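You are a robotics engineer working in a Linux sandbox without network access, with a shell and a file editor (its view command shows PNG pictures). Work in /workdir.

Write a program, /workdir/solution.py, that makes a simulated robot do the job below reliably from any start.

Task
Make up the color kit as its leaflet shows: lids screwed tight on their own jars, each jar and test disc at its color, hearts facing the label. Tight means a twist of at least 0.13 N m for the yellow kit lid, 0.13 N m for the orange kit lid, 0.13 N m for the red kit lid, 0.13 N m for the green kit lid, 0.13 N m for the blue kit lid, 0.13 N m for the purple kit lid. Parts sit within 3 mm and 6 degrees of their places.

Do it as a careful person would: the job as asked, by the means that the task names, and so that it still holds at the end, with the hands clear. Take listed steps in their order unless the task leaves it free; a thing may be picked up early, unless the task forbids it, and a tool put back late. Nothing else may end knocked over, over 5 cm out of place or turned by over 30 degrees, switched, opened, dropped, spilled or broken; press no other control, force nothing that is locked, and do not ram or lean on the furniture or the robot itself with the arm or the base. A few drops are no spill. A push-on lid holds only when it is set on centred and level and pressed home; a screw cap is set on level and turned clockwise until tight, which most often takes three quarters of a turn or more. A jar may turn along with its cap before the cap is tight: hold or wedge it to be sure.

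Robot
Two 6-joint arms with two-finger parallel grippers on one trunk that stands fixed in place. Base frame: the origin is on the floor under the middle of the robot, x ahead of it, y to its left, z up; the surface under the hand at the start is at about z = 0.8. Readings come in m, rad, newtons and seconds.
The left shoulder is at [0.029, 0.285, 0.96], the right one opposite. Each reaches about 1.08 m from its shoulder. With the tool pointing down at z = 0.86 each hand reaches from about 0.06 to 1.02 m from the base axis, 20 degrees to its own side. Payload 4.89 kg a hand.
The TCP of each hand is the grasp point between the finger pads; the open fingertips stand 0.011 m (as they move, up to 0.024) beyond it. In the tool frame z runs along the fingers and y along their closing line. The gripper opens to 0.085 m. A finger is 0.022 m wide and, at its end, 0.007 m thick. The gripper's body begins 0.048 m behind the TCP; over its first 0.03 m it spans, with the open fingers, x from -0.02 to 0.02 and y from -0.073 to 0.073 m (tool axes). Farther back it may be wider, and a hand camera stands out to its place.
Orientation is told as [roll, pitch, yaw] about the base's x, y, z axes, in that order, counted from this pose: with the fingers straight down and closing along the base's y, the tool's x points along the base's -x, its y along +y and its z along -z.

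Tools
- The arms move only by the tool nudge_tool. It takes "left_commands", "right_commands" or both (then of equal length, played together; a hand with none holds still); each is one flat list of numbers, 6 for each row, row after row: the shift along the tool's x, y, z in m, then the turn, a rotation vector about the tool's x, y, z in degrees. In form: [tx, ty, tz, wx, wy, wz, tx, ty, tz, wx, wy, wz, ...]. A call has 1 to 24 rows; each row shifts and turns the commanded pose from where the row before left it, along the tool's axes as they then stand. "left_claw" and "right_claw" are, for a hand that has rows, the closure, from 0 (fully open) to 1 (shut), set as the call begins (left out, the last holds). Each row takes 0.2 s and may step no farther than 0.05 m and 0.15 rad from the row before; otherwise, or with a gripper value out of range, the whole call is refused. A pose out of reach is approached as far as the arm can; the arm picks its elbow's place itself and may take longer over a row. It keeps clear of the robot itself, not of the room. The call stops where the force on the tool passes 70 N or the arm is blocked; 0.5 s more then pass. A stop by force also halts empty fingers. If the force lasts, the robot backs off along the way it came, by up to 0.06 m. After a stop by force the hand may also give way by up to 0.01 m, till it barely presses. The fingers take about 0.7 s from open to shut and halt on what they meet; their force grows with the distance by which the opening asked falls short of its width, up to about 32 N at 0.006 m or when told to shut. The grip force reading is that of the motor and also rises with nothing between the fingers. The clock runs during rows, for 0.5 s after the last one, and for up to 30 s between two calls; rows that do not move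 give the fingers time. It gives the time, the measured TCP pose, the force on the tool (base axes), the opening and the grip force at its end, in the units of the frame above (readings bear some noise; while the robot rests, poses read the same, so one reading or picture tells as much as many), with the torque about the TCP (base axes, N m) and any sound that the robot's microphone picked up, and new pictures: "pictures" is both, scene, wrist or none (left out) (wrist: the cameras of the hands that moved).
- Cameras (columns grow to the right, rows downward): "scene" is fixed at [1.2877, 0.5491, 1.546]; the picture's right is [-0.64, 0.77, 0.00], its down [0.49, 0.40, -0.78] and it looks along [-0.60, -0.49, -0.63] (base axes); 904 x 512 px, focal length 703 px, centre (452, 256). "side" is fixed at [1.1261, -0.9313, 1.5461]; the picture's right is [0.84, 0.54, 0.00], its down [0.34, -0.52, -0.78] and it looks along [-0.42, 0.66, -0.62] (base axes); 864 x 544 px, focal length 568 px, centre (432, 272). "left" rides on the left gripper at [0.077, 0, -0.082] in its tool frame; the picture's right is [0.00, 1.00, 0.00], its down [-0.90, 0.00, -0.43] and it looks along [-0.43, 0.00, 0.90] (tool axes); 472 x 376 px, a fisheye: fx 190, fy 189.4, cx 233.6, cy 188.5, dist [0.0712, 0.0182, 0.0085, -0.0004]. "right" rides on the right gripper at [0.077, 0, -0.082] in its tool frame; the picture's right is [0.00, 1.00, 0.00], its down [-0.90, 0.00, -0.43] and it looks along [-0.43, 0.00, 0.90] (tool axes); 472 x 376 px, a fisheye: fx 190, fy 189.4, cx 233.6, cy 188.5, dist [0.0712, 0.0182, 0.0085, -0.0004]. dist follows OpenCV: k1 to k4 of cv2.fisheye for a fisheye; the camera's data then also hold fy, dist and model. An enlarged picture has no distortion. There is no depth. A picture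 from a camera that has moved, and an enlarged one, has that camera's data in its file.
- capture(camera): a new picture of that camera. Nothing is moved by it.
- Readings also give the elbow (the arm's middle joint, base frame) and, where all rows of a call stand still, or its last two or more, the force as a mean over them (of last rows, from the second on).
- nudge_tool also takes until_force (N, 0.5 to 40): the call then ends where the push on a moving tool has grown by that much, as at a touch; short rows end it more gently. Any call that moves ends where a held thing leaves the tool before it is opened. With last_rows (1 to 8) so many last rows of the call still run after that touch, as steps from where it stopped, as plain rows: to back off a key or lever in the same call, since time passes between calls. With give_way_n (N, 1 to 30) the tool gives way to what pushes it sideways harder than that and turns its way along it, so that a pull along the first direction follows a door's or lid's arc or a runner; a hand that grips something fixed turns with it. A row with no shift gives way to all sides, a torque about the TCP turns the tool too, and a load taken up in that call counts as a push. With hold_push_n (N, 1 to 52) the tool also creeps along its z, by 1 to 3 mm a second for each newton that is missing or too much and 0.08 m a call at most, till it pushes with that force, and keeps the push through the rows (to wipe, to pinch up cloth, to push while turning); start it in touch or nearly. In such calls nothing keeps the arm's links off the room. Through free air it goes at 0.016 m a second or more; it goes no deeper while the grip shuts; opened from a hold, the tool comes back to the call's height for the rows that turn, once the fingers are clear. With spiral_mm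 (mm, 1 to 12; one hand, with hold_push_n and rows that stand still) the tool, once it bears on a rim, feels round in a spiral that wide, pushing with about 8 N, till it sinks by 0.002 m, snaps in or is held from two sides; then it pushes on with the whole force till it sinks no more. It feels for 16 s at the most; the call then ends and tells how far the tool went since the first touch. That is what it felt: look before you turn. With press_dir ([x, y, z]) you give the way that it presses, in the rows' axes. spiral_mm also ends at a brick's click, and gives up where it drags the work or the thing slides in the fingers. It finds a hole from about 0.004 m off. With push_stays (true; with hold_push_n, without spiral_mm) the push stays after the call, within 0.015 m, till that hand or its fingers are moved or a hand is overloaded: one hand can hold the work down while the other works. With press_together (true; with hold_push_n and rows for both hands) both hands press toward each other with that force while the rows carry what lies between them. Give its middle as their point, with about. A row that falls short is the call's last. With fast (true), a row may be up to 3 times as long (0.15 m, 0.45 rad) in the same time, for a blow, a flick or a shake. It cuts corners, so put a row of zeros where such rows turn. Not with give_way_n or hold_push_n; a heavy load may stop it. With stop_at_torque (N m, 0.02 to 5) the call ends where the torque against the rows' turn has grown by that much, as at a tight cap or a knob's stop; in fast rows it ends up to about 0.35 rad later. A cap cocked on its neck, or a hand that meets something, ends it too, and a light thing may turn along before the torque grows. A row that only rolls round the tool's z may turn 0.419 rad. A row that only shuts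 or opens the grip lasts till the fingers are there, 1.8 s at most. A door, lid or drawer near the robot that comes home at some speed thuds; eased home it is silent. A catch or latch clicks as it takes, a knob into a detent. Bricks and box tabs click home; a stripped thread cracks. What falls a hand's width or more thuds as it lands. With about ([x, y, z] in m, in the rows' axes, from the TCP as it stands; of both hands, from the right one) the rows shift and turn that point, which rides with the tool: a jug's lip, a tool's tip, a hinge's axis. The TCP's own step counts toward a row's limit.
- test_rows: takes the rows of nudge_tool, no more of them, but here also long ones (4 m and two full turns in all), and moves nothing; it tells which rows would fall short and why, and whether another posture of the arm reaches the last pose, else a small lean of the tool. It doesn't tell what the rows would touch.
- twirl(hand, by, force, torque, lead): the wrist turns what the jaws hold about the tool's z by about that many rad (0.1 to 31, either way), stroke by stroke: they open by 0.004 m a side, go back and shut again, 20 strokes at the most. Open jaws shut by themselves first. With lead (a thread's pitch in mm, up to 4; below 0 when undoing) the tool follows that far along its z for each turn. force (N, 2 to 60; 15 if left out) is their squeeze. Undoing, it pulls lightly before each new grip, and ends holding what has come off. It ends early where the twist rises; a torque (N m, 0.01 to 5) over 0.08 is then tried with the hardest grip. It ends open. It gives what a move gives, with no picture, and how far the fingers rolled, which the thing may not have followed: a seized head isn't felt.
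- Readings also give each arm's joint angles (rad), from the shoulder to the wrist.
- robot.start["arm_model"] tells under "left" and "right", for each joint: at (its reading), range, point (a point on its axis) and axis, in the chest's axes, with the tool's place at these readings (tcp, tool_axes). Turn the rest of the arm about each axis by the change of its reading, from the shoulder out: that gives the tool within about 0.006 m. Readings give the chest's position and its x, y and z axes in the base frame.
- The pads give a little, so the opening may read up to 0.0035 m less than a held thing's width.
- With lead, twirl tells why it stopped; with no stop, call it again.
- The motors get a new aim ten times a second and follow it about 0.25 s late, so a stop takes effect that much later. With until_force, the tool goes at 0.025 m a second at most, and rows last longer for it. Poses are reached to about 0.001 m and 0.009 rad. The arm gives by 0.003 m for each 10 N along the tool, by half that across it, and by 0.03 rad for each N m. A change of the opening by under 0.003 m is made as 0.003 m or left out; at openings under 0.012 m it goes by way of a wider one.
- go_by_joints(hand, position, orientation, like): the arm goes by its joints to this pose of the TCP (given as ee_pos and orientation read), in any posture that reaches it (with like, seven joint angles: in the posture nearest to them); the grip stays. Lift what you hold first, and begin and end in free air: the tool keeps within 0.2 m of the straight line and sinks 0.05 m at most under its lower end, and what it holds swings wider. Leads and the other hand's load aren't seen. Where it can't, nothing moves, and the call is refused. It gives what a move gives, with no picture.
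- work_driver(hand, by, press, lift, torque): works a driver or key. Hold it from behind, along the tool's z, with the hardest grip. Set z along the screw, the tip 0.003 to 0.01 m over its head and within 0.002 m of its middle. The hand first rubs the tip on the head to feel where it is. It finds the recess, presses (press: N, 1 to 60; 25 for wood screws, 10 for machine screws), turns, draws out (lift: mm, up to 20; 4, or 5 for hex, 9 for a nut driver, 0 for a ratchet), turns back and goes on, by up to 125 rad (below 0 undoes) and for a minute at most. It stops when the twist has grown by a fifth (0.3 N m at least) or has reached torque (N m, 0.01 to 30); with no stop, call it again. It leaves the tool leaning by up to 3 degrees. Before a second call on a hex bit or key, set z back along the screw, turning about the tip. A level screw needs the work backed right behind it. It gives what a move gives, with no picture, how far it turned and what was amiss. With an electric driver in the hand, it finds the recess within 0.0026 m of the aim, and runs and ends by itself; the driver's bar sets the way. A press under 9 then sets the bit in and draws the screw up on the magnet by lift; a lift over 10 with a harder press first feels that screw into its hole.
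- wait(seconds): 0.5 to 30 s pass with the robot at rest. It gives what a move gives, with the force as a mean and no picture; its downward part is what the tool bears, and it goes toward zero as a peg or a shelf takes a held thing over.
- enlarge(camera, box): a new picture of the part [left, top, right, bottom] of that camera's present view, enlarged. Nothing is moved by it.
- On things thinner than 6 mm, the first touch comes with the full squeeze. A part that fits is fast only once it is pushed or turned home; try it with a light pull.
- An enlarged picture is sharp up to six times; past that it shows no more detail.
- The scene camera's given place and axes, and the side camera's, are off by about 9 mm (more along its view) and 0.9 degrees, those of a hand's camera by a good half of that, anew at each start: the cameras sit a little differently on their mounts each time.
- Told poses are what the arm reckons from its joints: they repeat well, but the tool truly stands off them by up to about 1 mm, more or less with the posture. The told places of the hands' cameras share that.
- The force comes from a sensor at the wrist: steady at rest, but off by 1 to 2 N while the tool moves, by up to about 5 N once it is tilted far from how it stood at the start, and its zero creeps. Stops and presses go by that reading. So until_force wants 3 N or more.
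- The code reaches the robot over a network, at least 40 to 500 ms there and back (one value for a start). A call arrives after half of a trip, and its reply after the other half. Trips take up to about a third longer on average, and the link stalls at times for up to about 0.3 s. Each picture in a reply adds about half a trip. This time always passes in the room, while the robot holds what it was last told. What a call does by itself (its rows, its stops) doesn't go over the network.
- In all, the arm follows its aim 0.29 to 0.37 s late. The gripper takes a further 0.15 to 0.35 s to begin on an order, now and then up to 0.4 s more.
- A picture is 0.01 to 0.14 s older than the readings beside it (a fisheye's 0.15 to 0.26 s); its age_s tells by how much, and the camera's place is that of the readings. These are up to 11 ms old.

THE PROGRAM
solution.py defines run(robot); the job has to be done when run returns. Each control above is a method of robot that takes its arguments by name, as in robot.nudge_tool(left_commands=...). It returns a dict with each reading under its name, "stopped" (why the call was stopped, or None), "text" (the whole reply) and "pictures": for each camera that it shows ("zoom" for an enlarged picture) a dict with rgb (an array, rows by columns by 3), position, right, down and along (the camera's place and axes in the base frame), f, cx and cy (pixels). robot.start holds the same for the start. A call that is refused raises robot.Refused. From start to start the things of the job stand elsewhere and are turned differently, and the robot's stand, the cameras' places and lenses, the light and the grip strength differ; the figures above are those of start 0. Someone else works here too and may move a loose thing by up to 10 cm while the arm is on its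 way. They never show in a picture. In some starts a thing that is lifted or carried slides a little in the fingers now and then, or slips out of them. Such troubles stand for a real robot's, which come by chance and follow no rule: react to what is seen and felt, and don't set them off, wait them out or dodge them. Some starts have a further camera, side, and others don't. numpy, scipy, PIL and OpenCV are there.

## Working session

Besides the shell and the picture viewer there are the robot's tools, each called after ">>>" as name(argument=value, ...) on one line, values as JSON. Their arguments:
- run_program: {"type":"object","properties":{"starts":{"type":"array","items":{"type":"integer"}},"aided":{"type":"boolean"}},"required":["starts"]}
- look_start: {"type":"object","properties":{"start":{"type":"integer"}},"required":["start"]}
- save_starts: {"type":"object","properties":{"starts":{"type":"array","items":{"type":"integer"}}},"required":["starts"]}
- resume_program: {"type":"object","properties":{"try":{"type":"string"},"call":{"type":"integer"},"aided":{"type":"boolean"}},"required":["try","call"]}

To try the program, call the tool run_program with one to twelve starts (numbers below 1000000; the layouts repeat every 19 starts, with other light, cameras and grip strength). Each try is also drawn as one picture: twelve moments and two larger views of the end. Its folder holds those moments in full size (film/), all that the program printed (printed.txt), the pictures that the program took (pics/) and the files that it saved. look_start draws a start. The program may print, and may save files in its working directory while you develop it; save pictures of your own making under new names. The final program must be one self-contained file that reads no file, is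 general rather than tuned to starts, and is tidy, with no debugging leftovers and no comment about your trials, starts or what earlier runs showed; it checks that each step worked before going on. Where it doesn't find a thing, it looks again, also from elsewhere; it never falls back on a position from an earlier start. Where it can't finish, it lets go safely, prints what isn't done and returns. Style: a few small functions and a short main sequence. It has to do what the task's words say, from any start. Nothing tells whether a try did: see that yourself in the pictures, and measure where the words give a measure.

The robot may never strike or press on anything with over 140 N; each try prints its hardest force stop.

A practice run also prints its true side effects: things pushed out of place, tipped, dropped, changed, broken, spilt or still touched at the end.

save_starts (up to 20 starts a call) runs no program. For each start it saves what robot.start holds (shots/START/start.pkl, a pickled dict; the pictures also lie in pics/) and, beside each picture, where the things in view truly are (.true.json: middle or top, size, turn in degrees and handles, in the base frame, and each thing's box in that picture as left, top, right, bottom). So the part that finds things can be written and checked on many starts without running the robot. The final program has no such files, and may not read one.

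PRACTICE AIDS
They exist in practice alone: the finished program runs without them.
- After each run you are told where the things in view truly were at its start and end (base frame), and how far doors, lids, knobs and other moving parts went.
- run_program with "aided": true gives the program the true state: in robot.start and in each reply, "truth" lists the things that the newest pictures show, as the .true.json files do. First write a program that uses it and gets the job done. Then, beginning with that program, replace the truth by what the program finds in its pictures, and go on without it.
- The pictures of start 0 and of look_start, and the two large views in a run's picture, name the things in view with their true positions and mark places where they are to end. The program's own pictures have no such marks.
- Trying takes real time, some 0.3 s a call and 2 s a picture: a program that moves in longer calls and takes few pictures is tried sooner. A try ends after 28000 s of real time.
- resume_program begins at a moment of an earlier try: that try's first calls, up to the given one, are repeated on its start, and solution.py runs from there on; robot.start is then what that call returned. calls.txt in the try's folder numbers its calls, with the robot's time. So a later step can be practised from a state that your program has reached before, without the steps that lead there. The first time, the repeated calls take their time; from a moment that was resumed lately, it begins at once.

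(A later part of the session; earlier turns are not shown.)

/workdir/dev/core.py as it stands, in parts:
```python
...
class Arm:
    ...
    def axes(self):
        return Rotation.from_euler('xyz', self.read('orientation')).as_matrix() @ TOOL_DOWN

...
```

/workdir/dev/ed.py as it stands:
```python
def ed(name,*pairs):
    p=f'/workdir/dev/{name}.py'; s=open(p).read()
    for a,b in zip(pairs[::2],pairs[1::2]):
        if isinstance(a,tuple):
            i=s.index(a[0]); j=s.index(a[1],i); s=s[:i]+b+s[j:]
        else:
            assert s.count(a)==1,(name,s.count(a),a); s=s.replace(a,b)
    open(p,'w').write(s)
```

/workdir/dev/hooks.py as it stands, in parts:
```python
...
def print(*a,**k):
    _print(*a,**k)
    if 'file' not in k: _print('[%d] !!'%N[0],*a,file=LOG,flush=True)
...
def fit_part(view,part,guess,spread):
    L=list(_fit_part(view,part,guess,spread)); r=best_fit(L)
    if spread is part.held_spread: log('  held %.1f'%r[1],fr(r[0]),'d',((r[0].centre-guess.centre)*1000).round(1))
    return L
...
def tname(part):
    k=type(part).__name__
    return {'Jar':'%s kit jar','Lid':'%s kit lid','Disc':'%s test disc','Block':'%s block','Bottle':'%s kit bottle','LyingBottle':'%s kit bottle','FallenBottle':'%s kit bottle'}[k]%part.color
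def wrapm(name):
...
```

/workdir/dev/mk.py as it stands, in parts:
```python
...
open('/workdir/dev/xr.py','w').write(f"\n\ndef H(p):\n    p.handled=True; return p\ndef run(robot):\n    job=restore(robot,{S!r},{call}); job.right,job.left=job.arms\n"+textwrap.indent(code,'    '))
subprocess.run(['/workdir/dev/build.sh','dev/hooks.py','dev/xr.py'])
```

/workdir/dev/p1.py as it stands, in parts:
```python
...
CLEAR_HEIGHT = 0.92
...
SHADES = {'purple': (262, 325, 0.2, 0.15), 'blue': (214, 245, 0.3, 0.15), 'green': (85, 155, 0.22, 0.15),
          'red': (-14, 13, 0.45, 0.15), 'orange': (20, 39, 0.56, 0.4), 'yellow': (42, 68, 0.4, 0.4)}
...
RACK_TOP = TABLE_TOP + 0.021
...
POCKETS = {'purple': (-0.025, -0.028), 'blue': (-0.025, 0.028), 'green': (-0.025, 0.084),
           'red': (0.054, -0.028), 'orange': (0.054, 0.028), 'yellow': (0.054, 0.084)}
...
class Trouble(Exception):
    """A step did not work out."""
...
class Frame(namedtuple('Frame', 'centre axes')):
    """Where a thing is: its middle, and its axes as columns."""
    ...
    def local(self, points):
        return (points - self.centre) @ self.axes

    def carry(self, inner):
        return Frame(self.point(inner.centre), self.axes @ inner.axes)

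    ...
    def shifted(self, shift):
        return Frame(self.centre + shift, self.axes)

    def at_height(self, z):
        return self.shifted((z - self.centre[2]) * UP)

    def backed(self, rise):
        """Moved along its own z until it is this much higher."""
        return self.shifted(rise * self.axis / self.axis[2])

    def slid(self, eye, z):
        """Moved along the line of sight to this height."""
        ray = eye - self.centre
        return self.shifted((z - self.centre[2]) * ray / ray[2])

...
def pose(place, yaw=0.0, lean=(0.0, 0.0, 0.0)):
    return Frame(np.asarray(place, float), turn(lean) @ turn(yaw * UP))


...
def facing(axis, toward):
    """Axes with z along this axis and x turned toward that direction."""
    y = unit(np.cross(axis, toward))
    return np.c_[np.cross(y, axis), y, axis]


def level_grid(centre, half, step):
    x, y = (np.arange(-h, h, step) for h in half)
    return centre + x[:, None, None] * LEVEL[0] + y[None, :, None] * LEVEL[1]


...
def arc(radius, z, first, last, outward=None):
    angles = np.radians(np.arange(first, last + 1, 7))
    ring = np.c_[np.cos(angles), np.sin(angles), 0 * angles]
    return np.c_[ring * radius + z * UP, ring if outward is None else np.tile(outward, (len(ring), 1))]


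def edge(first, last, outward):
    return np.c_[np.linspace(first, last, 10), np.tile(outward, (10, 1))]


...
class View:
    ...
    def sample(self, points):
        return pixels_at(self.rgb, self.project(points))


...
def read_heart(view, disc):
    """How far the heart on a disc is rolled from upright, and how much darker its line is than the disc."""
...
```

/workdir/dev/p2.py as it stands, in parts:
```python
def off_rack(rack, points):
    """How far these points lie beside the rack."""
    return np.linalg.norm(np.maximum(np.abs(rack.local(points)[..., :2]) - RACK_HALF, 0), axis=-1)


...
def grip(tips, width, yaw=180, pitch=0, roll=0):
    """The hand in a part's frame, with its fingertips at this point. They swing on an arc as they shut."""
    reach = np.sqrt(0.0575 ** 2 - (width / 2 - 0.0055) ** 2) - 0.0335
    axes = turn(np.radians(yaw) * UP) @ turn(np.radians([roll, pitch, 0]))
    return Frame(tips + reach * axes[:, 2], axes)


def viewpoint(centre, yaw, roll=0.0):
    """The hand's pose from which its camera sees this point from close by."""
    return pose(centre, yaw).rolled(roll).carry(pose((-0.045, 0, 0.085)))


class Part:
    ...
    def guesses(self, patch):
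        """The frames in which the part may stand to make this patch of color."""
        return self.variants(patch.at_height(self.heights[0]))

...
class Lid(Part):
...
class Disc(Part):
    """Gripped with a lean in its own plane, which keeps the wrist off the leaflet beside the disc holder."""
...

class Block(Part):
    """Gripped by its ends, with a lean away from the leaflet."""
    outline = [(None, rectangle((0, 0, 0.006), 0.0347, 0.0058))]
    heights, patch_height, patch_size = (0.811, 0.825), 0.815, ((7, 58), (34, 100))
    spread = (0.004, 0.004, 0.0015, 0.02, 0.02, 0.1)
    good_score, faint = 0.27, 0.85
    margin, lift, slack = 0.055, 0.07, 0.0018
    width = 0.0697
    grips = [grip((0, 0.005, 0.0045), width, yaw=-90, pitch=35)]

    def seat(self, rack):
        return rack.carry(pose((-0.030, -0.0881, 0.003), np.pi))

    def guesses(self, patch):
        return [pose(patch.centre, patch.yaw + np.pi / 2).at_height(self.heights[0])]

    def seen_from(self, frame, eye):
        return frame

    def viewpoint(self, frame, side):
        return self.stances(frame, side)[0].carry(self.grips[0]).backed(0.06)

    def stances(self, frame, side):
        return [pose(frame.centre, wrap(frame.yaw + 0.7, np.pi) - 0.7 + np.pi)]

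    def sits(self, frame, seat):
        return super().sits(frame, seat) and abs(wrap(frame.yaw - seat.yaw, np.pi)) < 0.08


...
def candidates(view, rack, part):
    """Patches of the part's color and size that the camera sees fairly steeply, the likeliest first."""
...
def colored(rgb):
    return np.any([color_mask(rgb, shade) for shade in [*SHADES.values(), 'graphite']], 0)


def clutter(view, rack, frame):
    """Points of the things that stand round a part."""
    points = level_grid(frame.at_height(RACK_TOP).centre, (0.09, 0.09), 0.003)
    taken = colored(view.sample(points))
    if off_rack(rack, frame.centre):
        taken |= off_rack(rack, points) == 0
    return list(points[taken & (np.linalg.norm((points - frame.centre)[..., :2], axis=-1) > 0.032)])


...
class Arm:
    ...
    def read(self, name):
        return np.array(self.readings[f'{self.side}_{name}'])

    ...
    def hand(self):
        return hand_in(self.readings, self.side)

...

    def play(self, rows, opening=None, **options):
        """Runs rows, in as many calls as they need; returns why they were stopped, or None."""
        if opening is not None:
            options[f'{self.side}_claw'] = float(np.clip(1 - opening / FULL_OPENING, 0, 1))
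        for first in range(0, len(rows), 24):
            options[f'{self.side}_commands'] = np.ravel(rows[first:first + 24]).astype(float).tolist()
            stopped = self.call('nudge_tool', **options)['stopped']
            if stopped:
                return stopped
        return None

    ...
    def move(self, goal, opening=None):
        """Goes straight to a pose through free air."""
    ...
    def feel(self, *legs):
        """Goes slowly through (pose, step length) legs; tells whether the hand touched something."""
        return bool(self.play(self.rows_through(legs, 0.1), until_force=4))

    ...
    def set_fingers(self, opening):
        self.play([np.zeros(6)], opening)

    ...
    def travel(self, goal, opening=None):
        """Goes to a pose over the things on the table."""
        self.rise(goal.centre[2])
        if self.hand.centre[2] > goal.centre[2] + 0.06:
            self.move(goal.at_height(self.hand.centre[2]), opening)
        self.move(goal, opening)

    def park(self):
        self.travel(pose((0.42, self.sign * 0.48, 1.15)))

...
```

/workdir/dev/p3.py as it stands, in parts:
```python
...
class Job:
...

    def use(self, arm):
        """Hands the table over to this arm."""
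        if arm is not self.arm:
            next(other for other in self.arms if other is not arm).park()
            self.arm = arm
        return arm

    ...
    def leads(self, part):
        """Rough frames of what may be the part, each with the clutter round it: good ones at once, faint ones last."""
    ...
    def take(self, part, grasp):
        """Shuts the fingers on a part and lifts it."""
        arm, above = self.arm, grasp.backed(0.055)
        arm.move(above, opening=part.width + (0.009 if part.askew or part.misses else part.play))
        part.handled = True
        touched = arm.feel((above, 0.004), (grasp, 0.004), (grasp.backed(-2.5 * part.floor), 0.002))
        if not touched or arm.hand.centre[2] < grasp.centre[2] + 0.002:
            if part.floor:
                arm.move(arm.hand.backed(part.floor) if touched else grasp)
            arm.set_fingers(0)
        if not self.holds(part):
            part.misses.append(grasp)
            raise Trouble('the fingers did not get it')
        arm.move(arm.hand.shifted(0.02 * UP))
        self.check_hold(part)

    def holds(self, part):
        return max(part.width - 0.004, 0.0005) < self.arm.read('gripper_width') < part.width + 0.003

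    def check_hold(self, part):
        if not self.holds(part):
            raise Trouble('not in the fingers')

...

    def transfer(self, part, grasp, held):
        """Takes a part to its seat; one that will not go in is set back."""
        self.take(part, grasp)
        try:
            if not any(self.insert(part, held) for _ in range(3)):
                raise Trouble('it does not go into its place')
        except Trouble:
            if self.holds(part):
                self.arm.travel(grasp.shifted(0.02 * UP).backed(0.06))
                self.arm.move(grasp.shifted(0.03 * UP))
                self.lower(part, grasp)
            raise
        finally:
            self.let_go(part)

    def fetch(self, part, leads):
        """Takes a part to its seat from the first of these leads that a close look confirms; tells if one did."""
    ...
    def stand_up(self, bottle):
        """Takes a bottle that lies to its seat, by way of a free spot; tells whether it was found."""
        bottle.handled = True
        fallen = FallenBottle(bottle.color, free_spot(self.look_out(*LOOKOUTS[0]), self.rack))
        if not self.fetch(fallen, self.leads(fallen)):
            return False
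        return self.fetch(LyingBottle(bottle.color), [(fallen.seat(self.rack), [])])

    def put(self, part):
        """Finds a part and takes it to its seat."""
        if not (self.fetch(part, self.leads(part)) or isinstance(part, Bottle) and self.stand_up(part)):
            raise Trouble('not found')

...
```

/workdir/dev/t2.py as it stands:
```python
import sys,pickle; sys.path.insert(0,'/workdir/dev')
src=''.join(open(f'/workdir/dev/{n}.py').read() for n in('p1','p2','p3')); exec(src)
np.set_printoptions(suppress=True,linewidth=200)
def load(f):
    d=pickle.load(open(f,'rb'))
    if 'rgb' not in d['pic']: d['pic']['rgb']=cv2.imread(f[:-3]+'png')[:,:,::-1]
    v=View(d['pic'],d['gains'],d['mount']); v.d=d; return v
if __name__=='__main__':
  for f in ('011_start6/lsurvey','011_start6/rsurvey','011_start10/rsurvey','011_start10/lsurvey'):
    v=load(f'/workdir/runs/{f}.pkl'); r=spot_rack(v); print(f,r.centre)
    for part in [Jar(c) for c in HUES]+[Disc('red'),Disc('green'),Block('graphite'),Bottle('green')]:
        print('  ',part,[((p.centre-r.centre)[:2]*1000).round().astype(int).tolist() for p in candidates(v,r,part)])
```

>>> resume_program(try="025_start38", call=496, aided=true)

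```text
start 38: the program ran to its end; ended at 1097 s after 115 calls; force stops 0; side effects: none; picture: runs/026_start38/film.png
truly, at the start (base frame, m): color kit rack middle [0.627, 0.05, 0.813], turned -90.0 degrees; yellow kit jar middle [0.647, 0.31, 0.82], turned 30.0 degrees; yellow test disc middle [0.638, -0.233, 0.826], turned -90.0 degrees; orange kit jar middle [0.726, 0.208, 0.82], turned 30.0 degrees; orange test disc middle [0.698, -0.233, 0.826], turned -90.0 degrees; red kit jar middle [0.627, 0.375, 0.82], turned -90.0 degrees; red test disc middle [0.638, -0.123, 0.826], turned -90.0 degrees; green kit jar middle [0.745, 0.378, 0.817], turned -6.0 degrees; green test disc middle [0.698, -0.178, 0.826], turned -90.0 degrees; blue kit jar middle [0.627, 0.231, 0.82], turned -90.0 degrees; blue test disc middle [0.698, -0.123, 0.826], turned -90.0 degrees; purple kit jar middle [0.738, 0.291, 0.819], turned -59.0 degrees; purple test disc middle [0.638, -0.178, 0.826], turned -90.0 degrees; green kit bottle middle [0.725, -0.311, 0.834], turned -45.0 degrees; graphite block middle [0.587, -0.302, 0.812], turned -87.0 degrees; yellow kit lid middle [0.511, -0.111, 0.809], turned 4.0 degrees
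truly, at the end (base frame, m): color kit rack middle [0.634, 0.046, 0.813], turned -91.0 degrees; yellow kit jar middle [0.691, 0.128, 0.828], turned -76.0 degrees; yellow test disc middle [0.654, 0.131, 0.827], turned -90.0 degrees; orange kit jar middle [0.69, 0.073, 0.828], turned -46.0 degrees; orange test disc middle [0.662, -0.006, 0.822], turned -64.0 degrees; red kit jar middle [0.688, 0.016, 0.828], turned 140.0 degrees; red test disc middle [0.627, -0.041, 0.822], turned -92.0 degrees; green kit jar middle [0.612, 0.13, 0.828], turned -15.0 degrees; green test disc middle [0.584, 0.109, 0.822], turned -87.0 degrees; blue kit jar middle [0.611, 0.074, 0.828], turned -140.0 degrees; blue test disc middle [0.604, -0.02, 0.823], turned 76.0 degrees; purple kit jar middle [0.609, 0.019, 0.828], turned -122.0 degrees; purple test disc middle [0.593, -0.013, 0.822], turned -65.0 degrees; green kit bottle middle [0.728, -0.31, 0.834], turned -45.0 degrees; graphite block middle [0.59, -0.301, 0.812], turned -87.0 degrees; yellow kit lid middle [0.691, 0.128, 0.839], turned 155.0 degrees
{'name': 'yellow test disc', 'centre': [0.654, 0.131, 0.827], 'size': [0.032, 0.002, 0.032], 'yaw': -90.0, 'tilt': 4, 'foot_top_z': [0.81, 0.844]}
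{'name': 'orange test disc', 'centre': [0.662, -0.006, 0.822], 'size': [0.032, 0.002, 0.032], 'yaw': -64.0, 'tilt': 90, 'foot_top_z': [0.821, 0.823]}
{'name': 'red test disc', 'centre': [0.627, -0.041, 0.822], 'size': [0.032, 0.002, 0.032], 'yaw': -92.0, 'tilt': 90, 'foot_top_z': [0.821, 0.823]}
{'name': 'green test disc', 'centre': [0.584, 0.109, 0.822], 'size': [0.032, 0.002, 0.032], 'yaw': -87.0, 'tilt': 90, 'foot_top_z': [0.821, 0.823]}
{'name': 'blue test disc', 'centre': [0.604, -0.02, 0.823], 'size': [0.032, 0.002, 0.032], 'yaw': 76.0, 'tilt': 90, 'foot_top_z': [0.823, 0.824]}
{'name': 'purple test disc', 'centre': [0.593, -0.013, 0.822], 'size': [0.032, 0.002, 0.032], 'yaw': -65.0, 'tilt': 90, 'foot_top_z': [0.821, 0.823]}
```

```bash
cd /workdir; ls runs/026_start38/p0*.png | tail -2; tail -3 runs/026_start38/calls.txt; cp $(ls runs/026_start38/p0*.png | tail -1) v/m.png
```

```text
runs/026_start38/p0608.png
runs/026_start38/p0611.png
609 1093.8 s nudge_tool
610 1096.0 s nudge_tool
611 1096.3 s enlarge
```

View /workdir/v/m.png

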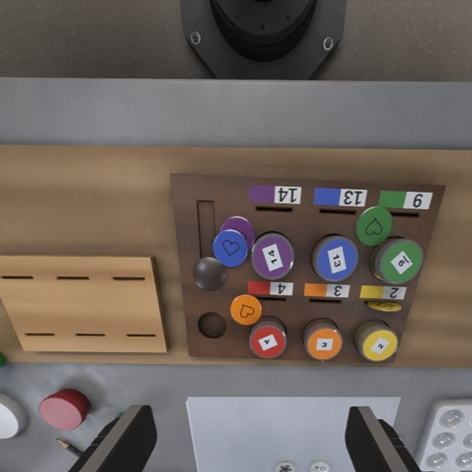

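```bash
cd /workdir/dev; for n in 1 2 3; do cp p$n.py p${n}_026.py; done; python3 - <<'E'
from ed import ed
ed('p2','''class Block(Part):''','''class FlatDisc(Part):
    """A disc that fell and lies with its heart up. The very fingertips pinch it by its edge."""
    outline = [(None, arc(0.01587, 0.001, 0, 359))]
    heights, patch_height, patch_size = (0.822, 0.807, 0.845), 0.818, ((18, 26), (38, 42))
    spread = (0.004, 0.004, 0.0013, 0.12, 0.12, 0.01)
    good_score, play, floor = 0.3, 0.009, 0.0006
    width = 0.0317
    grips = [grip((0, 0, -0.0006), width)]

    def __init__(self, upright):
        super().__init__(upright.color)
        self.upright, self.handled, self.misses = upright, True, upright.misses

    def seat(self, rack):
        """Where it is handed over."""
        return rack.at_height(CLEAR_HEIGHT)

    def confirm(self, view, frame):
        return frame, read_heart(view, face_of(frame))[1] > 0.3


class Block(Part):''',
'''def viewpoint(centre, yaw''','''def face_of(frame):
    """The same frame with x and z exchanged."""
    return Frame(frame.centre, facing(frame.axes[:, 0], frame.axis))


def viewpoint(centre, yaw''',
('''    """Points of the things that stand round a part."""''','''    return list(points[taken &'''),'''    """Points of the things that stand round a part."""
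    points = level_grid(frame.at_height(RACK_TOP).centre, (0.09, 0.09), 0.003).reshape(1, -1, 3)
    if off_rack(rack, frame.centre):
        taken = colored(view.sample(points)) | (off_rack(rack, points) == 0)
    else:
        taken = cdist(rack.local(points)[0, :, :2], list(POCKETS.values())).min(1)[None] < Lid.width / 2
''',
'''    def play(self, rows''','''    def holds(self, part):
        return max(part.width - 0.004, 0.0005) < self.read('gripper_width') < part.width + 0.003

    def play(self, rows''')
ed('p3',('    def holds(self, part):','    def check_hold'),'',
'''    def use(self, arm):
        """Hands the table over to this arm."""
        if arm is not self.arm:
            next(other for other in self.arms if other is not arm).park()
''','''    def other(self, arm):
        return self.right if arm is self.left else self.left

    def use(self, arm):
        """Hands the table over to this arm."""
        if arm is not self.arm:
            self.other(arm).park()
''',
'(grasp.backed(-2.5 * part.floor), 0.002))','(grasp.backed(-0.011 * bool(part.floor)), 0.002))',
'''    def transfer(self''','''    def hand_over(self, flat):
        """The other hand takes a held flat disc by its faces; returns that hand's pose in the disc's frame."""
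        giver, taker = self.arm, self.other(self.arm)
        giver.travel(pose(flat.seat(self.rack).centre, taker.sign * np.pi / 2, (taker.sign * np.pi / 4, 0, 0)))
        self.check_hold(flat)
        held = grip((0, 0, 0.0036), Disc.width, 90 * taker.sign)
        grasp = face_of(giver.hand.shifted(-0.021 * giver.hand.axis)).carry(held)
        taker.travel(grasp.backed(0.04), opening=0.02)
        if not taker.feel((grasp, 0.004)):
            taker.set_fingers(0)
        free = giver if taker.holds(Disc) else taker
        free.set_fingers(free.read('gripper_width') + 0.012)
        free.move(free.hand.backed(0.07))
        free.park()
        if free is taker:
            raise Trouble('the other hand did not get it')
        self.arm = taker
        return held

    def transfer(self''',
'''        try:
            if not any(self.insert''','''        try:
            if isinstance(part, FlatDisc):
                part, held = part.upright, self.hand_over(part)
            if not any(self.insert''',
('''        if not (self.fetch(part, self.leads(part)) or''','''            raise Trouble('not found')'''),'''        found = self.fetch(part, self.leads(part))
        if not found and isinstance(part, Disc):
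            flat = FlatDisc(part)
            found = self.fetch(flat, self.leads(flat))
        if not found and isinstance(part, Bottle):
            found = self.stand_up(part)
        if not found:
''')
s=open('p3.py').read().replace('self.holds(part)','self.arm.holds(part)').replace('        if not self.arm.holds(part):\n            part.misses','        if not arm.holds(part):\n            part.misses'); open('p3.py','w').write(s)
s=open('hooks.py').read().replace("'Block':'%s block'","'FlatDisc':'%s test disc','Block':'%s block'"); open('hooks.py','w').write(s)
E
cat > t57.py <<'E'
from t2 import *
v=load('/workdir/runs/026_start38/p0611.pkl'); rack=Frame(*v.d['rack'])
for c in SHADES:
    part=FlatDisc(Disc(c))
    for p in candidates(v,rack,part):
        fits=[]
        for z in part.heights:
            for f,s in fit_part(v,part,part.guesses(p)[0].slid(v.eye.centre,z),part.spread): fits.append((f,s,read_heart(v,face_of(f))[1]))
        f,s,d=max(fits,key=lambda x:x[1]); print(c,(p.centre*1000).round(),(f.centre*1000).round(1),round(s,2),round(d,2))
E
OMP_NUM_THREADS=1 python3 t57.py
```

```text
purple [588.  -9. 818.] [595.1 -12.4 822.9] 0.46 -0.01
purple [612.  20. 818.] [609.2  19.5 846.2] 1.28 -0.02
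blue [605. -20. 818.] [605.7 -20.3 809.4] 1.56 0.1
blue [613.  82. 818.] [610.6  74.  847.9] 1.64 -0.0
green [615. 144. 818.] [614.  140.  825.2] 0.9 -0.02
red [700.  17. 818.] [687.1  17.1 846.9] 1.89 -0.03
orange [663.  -6. 818.] [661.7  -5.6 822.5] 1.9 0.16
orange [701.  80. 818.] [688.1  71.9 848. ] 2.04 -0.01
yellow [702. 141. 818.] [688.5 125.9 848.2] 2.35 -0.01
```

```bash
cd /workdir; ls; ls dev; wc -l dev/p1.py dev/p2.py dev/p3.py
```

```text
dev
pics
runs
shots
solution.py
start0
v
build.sh
c1.py
c2.py
c3.py
c4.py
c5.py
c6.py
c7.py
core.py
core_old.py
cs.py
d1.py
dbg.py
e1.py
e18.py
e19.py
e2.py
e20.py
e21.py
ed.py
f1.py
f2.py
f3.py
f4.py
f5.py
hooks.py
hooks_019.py
ins.py
k10.py
k11.py
k12.py
k13.py
k14.py
k2.py
k3.py
k4.py
k5.py
k6.py
k7.py
k8.py
k9.py
kin.py
lg.py
lib0.py
mk.py
mont.py
o1.py
p1.py
p1_017.py
p1_019.py
p1_020.py
p1_022.py
p1_025.py
p1_026.py
p2.py
p2_017.py
p2_019.py
p2_020.py
p2_022.py
p2_025.py
p2_026.py
p3.py
p3_017.py
p3_019.py
p3_020.py
p3_022.py
p3_025.py
p3_026.py
rect.py
sc.py
sheet.py
t1.py
t10.py
t11.py
t12.py
t13.py
t14.py
t15.py
t16.py
t17.py
t2.py
t20.py
t21.py
t22.py
t23.py
t24.py
t25.py
t26.py
t27.py
t28.py
t29.py
t3.py
t30.py
t31.py
t32.py
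t33.py
t34.py
t35.py
t36.py
t37.py
t38.py
t39.py
t4.py
t40.py
t41.py
t42.py
t43.py
t44.py
t45.py
t46.py
t47.py
t48.py
t49.py
t5.py
t50.py
t51.py
t52.py
t53.py
t54.py
t55.py
t56.py
t57.py
t6.py
t7.py
t8.py
t9.py
x1.py
x18.py
x2.py
x21.py
x3.py
xr.py
  379 dev/p1.py
  471 dev/p2.py
  345 dev/p3.py
 1195 total
```

```bash
cd /workdir; cat dev/p1.py
```

```text
"""Makes up the color kit as its leaflet shows: jars, lids, test discs, graphite block and bottle.

The hand cameras are calibrated on the rack's labels. Each part is then found, measured, carried
to its place and checked there; a part that is not in its place is found and placed again.
"""
import itertools
from collections import namedtuple

import cv2
import numpy as np
from scipy.optimize import least_squares
from scipy.spatial.distance import cdist
from scipy.spatial.transform import Rotation

UP = np.array([0.0, 0.0, 1.0])
LEVEL = np.eye(3)
TOOL_DOWN = np.diag([-1.0, 1.0, -1.0])
CAMERA_ON_HAND = np.array([-0.077, 0.0, 0.082])
FULL_OPENING = 0.085
TABLE_TOP, BOARD_TOP = 0.8, 0.806
CLEAR_HEIGHT = 0.92
EASY_REACH, FULL_REACH = 0.88, 0.895
TIGHTENING_TWIST = 0.2
ATTEMPTS = 3

# Where a hand goes to look for parts: ahead of the rack, to its left, and the height.
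LOOKOUTS = [(0.07, 0.25, 1.05), (0.0, 0.15, 1.08), (-0.07, -0.2, 1.0), (0.08, -0.21, 1.1)]
# The hand's yaw, its shift to the left and its height for each picture that calibrates its camera.
CALIBRATION_VIEWS = [(0, 0, 1.02), (np.pi / 2, 0, 0.9), (0, 0.07, 0.92), (0, -0.07, 0.92), (-np.pi / 2, 0, 0.9)]

# Hue from, hue to (degrees), least saturation and least value of each color, in the leaflet's order.
SHADES = {'purple': (262, 325, 0.2, 0.15), 'blue': (214, 245, 0.3, 0.15), 'green': (85, 155, 0.22, 0.15),
          'red': (-14, 13, 0.45, 0.15), 'orange': (20, 39, 0.56, 0.4), 'yellow': (42, 68, 0.4, 0.4)}
# An upright disc is lit by the wood before it, so it looks darker and warmer.
DISC_SHADES = {'purple': (270, 345, 0.25, 0.12), 'blue': (214, 262, 0.2, 0.12), 'green': (62, 155, 0.3, 0.12),
               'red': (-14, 19, 0.62, 0.15), 'orange': (19, 35, 0.65, 0.25), 'yellow': (35, 62, 0.62, 0.25)}
WOOD = (15, 48, 0.2, 0.15)

# The rack's frame lies in the middle of its top; x points from a label to its jar.
RACK_TOP = TABLE_TOP + 0.021
RACK_HALF = np.array([0.085, 0.116])
POCKETS = {'purple': (-0.025, -0.028), 'blue': (-0.025, 0.028), 'green': (-0.025, 0.084),
           'red': (0.054, -0.028), 'orange': (0.054, 0.028), 'yellow': (0.054, 0.084)}
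LABELS = {color: np.array([x - 0.048, y, 0.0]) for color, (x, y) in POCKETS.items()}


class Trouble(Exception):
    """A step did not work out."""


# ---------------------------------------------------------------- geometry

class Frame(namedtuple('Frame', 'centre axes')):
    """Where a thing is: its middle, and its axes as columns."""

    def point(self, local):
        return self.centre + np.asarray(local) @ self.axes.T

    def local(self, points):
        return (points - self.centre) @ self.axes

    def carry(self, inner):
        return Frame(self.point(inner.centre), self.axes @ inner.axes)

    def inverse(self):
        return Frame(-self.centre @ self.axes, self.axes.T)

    def shifted(self, shift):
        return Frame(self.centre + shift, self.axes)

    def at_height(self, z):
        return self.shifted((z - self.centre[2]) * UP)

    def backed(self, rise):
        """Moved along its own z until it is this much higher."""
        return self.shifted(rise * self.axis / self.axis[2])

    def slid(self, eye, z):
        """Moved along the line of sight to this height."""
        ray = eye - self.centre
        return self.shifted((z - self.centre[2]) * ray / ray[2])

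    def settled(self):
        """Set upright or laid level, whichever is nearer."""
        return Frame(self.centre, facing(UP if self.axis[2] > 0.7 else unit(self.axis * (1, 1, 0)), self.axes[:, 0]))

    def rolled(self, angle):
        """Turned about its own x."""
        return Frame(self.centre, self.axes @ turn([angle, 0, 0]))

    @property
    def roll(self):
        return np.arctan2(self.axes[2, 1], self.axes[2, 2])

    @property
    def axis(self):
        return self.axes[:, 2]

    @property
    def lean(self):
        return lean_to(self.axis)

    @property
    def tilt(self):
        return np.linalg.norm(self.lean)

    @property
    def yaw(self):
        x, y, _ = turn(-self.lean) @ self.axes[:, 0]
        return np.arctan2(y, x)


def unit(vector):
    return vector / np.linalg.norm(vector)


def turn(rotvec):
    return Rotation.from_rotvec(rotvec).as_matrix()


def heading(angle):
    return np.array([np.cos(angle), np.sin(angle), 0.0])


def wrap(angle, period=2 * np.pi):
    return (angle + period / 2) % period - period / 2


def lean_to(axis):
    """The shortest rotation vector that takes the vertical to this axis."""
    normal = np.cross(UP, axis)
    return normal / max(np.linalg.norm(normal), 1e-9) * np.arccos(np.clip(axis[2], -1, 1))


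def pose(place, yaw=0.0, lean=(0.0, 0.0, 0.0)):
    return Frame(np.asarray(place, float), turn(lean) @ turn(yaw * UP))


def crossing_height(eye, point, other_eye, other_point):
    """The height at which the line of sight to one point passes nearest to that to the other."""
    rays = np.c_[point - eye, other_eye - other_point]
    return eye[2] + rays[2, 0] * np.linalg.lstsq(rays, other_eye - eye, rcond=None)[0][0]


def facing(axis, toward):
    """Axes with z along this axis and x turned toward that direction."""
    y = unit(np.cross(axis, toward))
    return np.c_[np.cross(y, axis), y, axis]


def level_grid(centre, half, step):
    x, y = (np.arange(-h, h, step) for h in half)
    return centre + x[:, None, None] * LEVEL[0] + y[None, :, None] * LEVEL[1]


# ---------------------------------------------------------------- outlines
# An outline lists pieces: a shade (None for the part's own), and rows of a point and its outward direction.

def arc(radius, z, first, last, outward=None):
    angles = np.radians(np.arange(first, last + 1, 7))
    ring = np.c_[np.cos(angles), np.sin(angles), 0 * angles]
    return np.c_[ring * radius + z * UP, ring if outward is None else np.tile(outward, (len(ring), 1))]


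def edge(first, last, outward):
    return np.c_[np.linspace(first, last, 10), np.tile(outward, (10, 1))]


def flanks(radius, low, high):
    return np.vstack([edge((0, s * radius, low), (0, s * radius, high), (0, s, 0)) for s in (-1, 1)])


def rectangle(centre, x, y):
    rows = [edge((s * x, -0.8 * y, 0), (s * x, 0.8 * y, 0), (s, 0, 0)) for s in (-1, 1)]
    rows += [edge((-0.8 * x, s * y, 0), (0.8 * x, s * y, 0), (0, s, 0)) for s in (-1, 1)]
    return np.vstack(rows) + np.r_[centre, 0, 0, 0]


def heart():
    """Points of the line that is printed on a disc."""
    t = np.radians(np.r_[20:165:5, -20:-165:-5])
    height = 13 * np.cos(t) - 5 * np.cos(2 * t) - 2 * np.cos(3 * t) - np.cos(4 * t)
    return 0.000445 * np.c_[0 * t, 16 * np.sin(t) ** 3, height] + (0.001, 0, 0.0011)


LABEL_OUTLINE = [(None, rectangle((0, -0.011, 0), 0.006, 0.011)), ('white', rectangle((0, 0.011, 0), 0.006, 0.011))]


# ---------------------------------------------------------------- pictures

class View:
    """A hand camera's picture, white-balanced, with the camera's corrected place."""

    def __init__(self, picture, gains, mount):
        self.data = picture
        self.rgb = np.clip(picture['rgb'] * (gains / 255), 0, 1).astype(np.float32)
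        self.remount(mount)

    def remount(self, mount):
        told = np.array([self.data[k] for k in ('right', 'down', 'along')]).T
        self.eye = Frame(self.data['position'] + told @ mount[:3], told @ turn(mount[3:]))
        return self

    def project(self, points):
        lens, seen = self.data, self.eye.local(points)
        if 'dist' in lens:
            off_axis = np.maximum(np.hypot(seen[..., 0], seen[..., 1]), 1e-9)
            angle = np.arctan2(off_axis, seen[..., 2])
            scale = angle * np.polyval(np.r_[lens['dist'][::-1], 1], angle ** 2) / off_axis
        else:
            scale = 1 / np.maximum(seen[..., 2], 1e-3)
        focus, middle = (lens['f'], lens.get('fy', lens['f'])), (lens['cx'] - 0.5, lens['cy'] - 0.5)
        return seen[..., :2] * scale[..., None] * focus + middle

    def pixels_per_metre(self, points):
        return self.data['f'] / self.eye.local(points)[..., 2]

    def sample(self, points):
        return pixels_at(self.rgb, self.project(points))


def pixels_at(image, uv):
    return cv2.remap(image, uv.astype(np.float32), None, cv2.INTER_LINEAR)


def white_balance(picture):
    """Channel gains that make the table, the commonest near-neutral surface, gray."""
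    points = level_grid((0.72, 0.1, TABLE_TOP), (0.28, 0.5), 0.004)
    rgb = cv2.blur(View(picture, np.ones(3), np.zeros(6)).sample(points), (2, 2)).reshape(-1, 3)
    chroma = np.log(rgb[(rgb.min(1) > 0.2) & (rgb.max(1) < 0.96)])
    chroma -= chroma.mean(1, keepdims=True)
    gray = np.zeros(3)
    for radius in (0.3, 0.15, 0.1, 0.06, 0.04):
        near = np.linalg.norm(chroma - gray, axis=1) < radius
        if near.any():
            gray = np.median(chroma[near], 0)
    return np.exp(-gray)


def color_mask(rgb, shade, strictness=1.0):
    hue, saturation, value = cv2.split(cv2.cvtColor(rgb, cv2.COLOR_RGB2HSV))
    if shade == 'white':
        return (saturation < 0.22) & (value > 0.35)
    if shade == 'graphite':
        return (saturation * value < 0.09) & (value < 0.36 / strictness) & (value > 0)
    low, high, least_saturation, least_value = shade
    return ((hue - low) % 360 < high - low) & (saturation > strictness * least_saturation) & (value > least_value)


def patches(mask, points, least, most):
    """Frames, with y along their length, of the mask's patches whose (width, length) in mm lies in this range."""
    count, labels, stats, _ = cv2.connectedComponentsWithStats(mask.astype(np.uint8))
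    for number in range(1, count):
        if stats[number, cv2.CC_STAT_AREA] > 30:
            inside = points[labels == number]
            frame = Frame(inside.mean(0), facing(UP, np.r_[np.linalg.eigh(np.cov(inside[:, :2].T))[1][:, 0], 0]))
            size = 1000 * np.ptp(frame.local(inside)[:, :2], axis=0)
            if np.all(size > least) and np.all(size < most):
                yield frame


def outline_samples(view, outline, own_shade, guess):
    """A function that gives, for changes of the guess, the pixels just inside and outside the outline."""
    masks = [color_mask(view.rgb, shade or own_shade, 0.8) for shade, _ in outline]
    images = [cv2.GaussianBlur(np.dstack([view.rgb, mask]), (0, 0), 0.8) for mask in masks]
    scale = view.pixels_per_metre(guess.centre)

    def samples(changes, gap):
        centres, axes = guess.centre + changes[:, None, :3], (guess.axes @ turn(changes[:, 3:])).transpose(0, 2, 1)
        for image, (_, rows) in zip(images, outline):
            uv = view.project(centres + rows[:, :3] @ axes)
            out = view.project(centres + (rows[:, :3] + 1e-4 * rows[:, 3:]) @ axes) - uv
            out *= max(gap * scale, 1.0) / (np.linalg.norm(out, axis=-1, keepdims=True) + 1e-9)
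            yield pixels_at(image, uv - out), pixels_at(image, uv + out)
    return samples


def likeness(inner, outer):
    """Near 1 where the inside is evenly of the wanted color and the outside is not."""
    shade = inner[..., :3].mean(1, keepdims=True)
    near, far = (np.linalg.norm(side[..., :3] - shade, axis=-1) for side in (inner, outer))
    return ((far - near) / (far + near + 0.08) * inner[..., 3]).mean(1)


def contrast(inner, outer):
    return np.sqrt(np.linalg.norm((inner - outer)[..., :3], axis=-1)).mean(1)


def fit_outline(view, outline, shade, guess, spread, count=300):
    """The frame near the guess in which the outline best follows the picture, and each piece's score (0 to 1).

    A cross-entropy search over shift and turn, from coarse color regions down to sharp edges.
    Height and lean, of which one picture tells little, are kept close to the guess.
    """
    samples, limits = outline_samples(view, outline, shade, guess), np.multiply(spread, (9, 9, 2.5, 2.5, 2.5, 9))
    random, mean, cover = np.random.default_rng(0), np.zeros(6), np.diag(np.square(spread))
    for measure, gaps in ((likeness, np.geomspace(0.0025, 0.0004, 28)), (contrast, [0.0003] * 14)):
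        for gap in gaps:
            changes = random.multivariate_normal(mean, cover, count, check_valid='ignore').clip(-limits, limits)
            scores = np.mean([measure(*pair) for pair in samples(changes, gap)], 0)
            scores -= 0.001 * np.square(changes / np.maximum(spread, 1e-6)).sum(1)
            best = changes[np.argsort(-scores)[:count // 8]]
            cover, mean = (cover + (best - mean).T @ (best - mean) / len(best)) / 2, best.mean(0)
        cover *= 9
    scores = [likeness(*pair)[0] for pair in samples(mean[None], 0.0006)]
    return Frame(guess.centre + mean[:3], guess.axes @ turn(mean[3:])), scores


def read_heart(view, disc):
    """How far the heart on a disc is rolled from upright, and how much darker its line is than the disc."""
    rolls = np.radians(np.arange(-180, 180, 2))
    lines, depths = heart() @ turn(rolls[:, None] * LEVEL[0]).transpose(0, 2, 1), []
    for shift in itertools.product([0], *[np.linspace(-0.0012, 0.0012, 7)] * 2):
        inner, line, outer = (view.sample(disc.point(lines * (1, k, k) + shift)).max(-1) + 0.02 for k in (0.8, 1, 1.2))
        depths.append(np.log(np.minimum(inner, outer) / line).mean(1))
    return rolls[np.max(depths, 0).argmax()], np.max(depths)


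# ---------------------------------------------------------------- the rack

def rack_at(x, y, yaw):
    return pose((x, y, RACK_TOP), yaw)


def spot_rack(view):
    """The rack's rough frame, from the pattern that the colored halves of its labels make."""
    points = level_grid((0.62, 0.0, RACK_TOP), (0.3, 0.4), 0.001)
    rgb = view.sample(points)
    found = {c: [complex(*p.centre[:2]) for p in patches(color_mask(rgb, shade), points, (4, 10), (19, 31))]
             for c, shade in SHADES.items()}
    model = {c: complex(x, y - 0.011) for c, (x, y, _) in LABELS.items()}
    best = []
    for a, b in itertools.combinations(LABELS, 2):
        for p, q in itertools.product(found[a], found[b]):
            spin = (q - p) / (model[b] - model[a])
            if abs(abs(spin) - 1) < 0.08:
                pairs = [(model[c], r) for c in LABELS for r in found[c]
                         if abs(p + spin * (model[c] - model[a]) - r) < 0.006]
                best = max(best, pairs, key=len)
    if len(best) < 4:
        return None
    model, seen = np.array(best).T
    yaw = np.angle(np.vdot(model - model.mean(), seen - seen.mean()))
    centre = seen.mean() - np.exp(1j * yaw) * model.mean()
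    return rack_at(centre.real, centre.imag, yaw)


def read_labels(view, rack):
    """Pixels of the middles of those labels that show clearly near their places on this rack."""
    marks = {}
    for color, place in LABELS.items():
        guess = Frame(rack.point(place), rack.axes)
        label, scores = fit_outline(view, LABEL_OUTLINE, SHADES[color], guess, [0.002, 0.002, 0.005, 0, 0, 0.01], 120)
        if min(scores) > 0.3:
            marks[color] = view.project(label.centre)
    return marks


def label_errors(view, rack, marks):
    """How far the seen labels lie from the rack's, in mm."""
    points = rack.point([LABELS[color] for color in marks])
    return ((view.project(points) - list(marks.values())) * 1000 / view.pixels_per_metre(points)[:, None]).ravel()


def fit_rack(view, rack, marks):
    fit = least_squares(lambda x: label_errors(view, rack_at(*x), marks), [*rack.centre[:2], rack.yaw],
                        loss='soft_l1', f_scale=0.3, x_scale=0.01)
    return rack_at(*fit.x)


def fit_mount(sightings, rack):
    """The camera's true seat on the hand, from pictures of the labels, and the misfit in mm."""
    def errors(x):
        seen = [label_errors(view.remount(x[3:]), rack_at(*x[:3]), marks) for view, marks in sightings]
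        return np.concatenate(seen + [x[3:6] / 0.05, x[6:] / 0.1])

    fit = least_squares(errors, np.r_[rack.centre[:2], rack.yaw, np.zeros(6)],
                        loss='soft_l1', f_scale=0.3, x_scale=0.01)
    return fit.x[3:], np.sqrt(np.mean(fit.fun ** 2))
```

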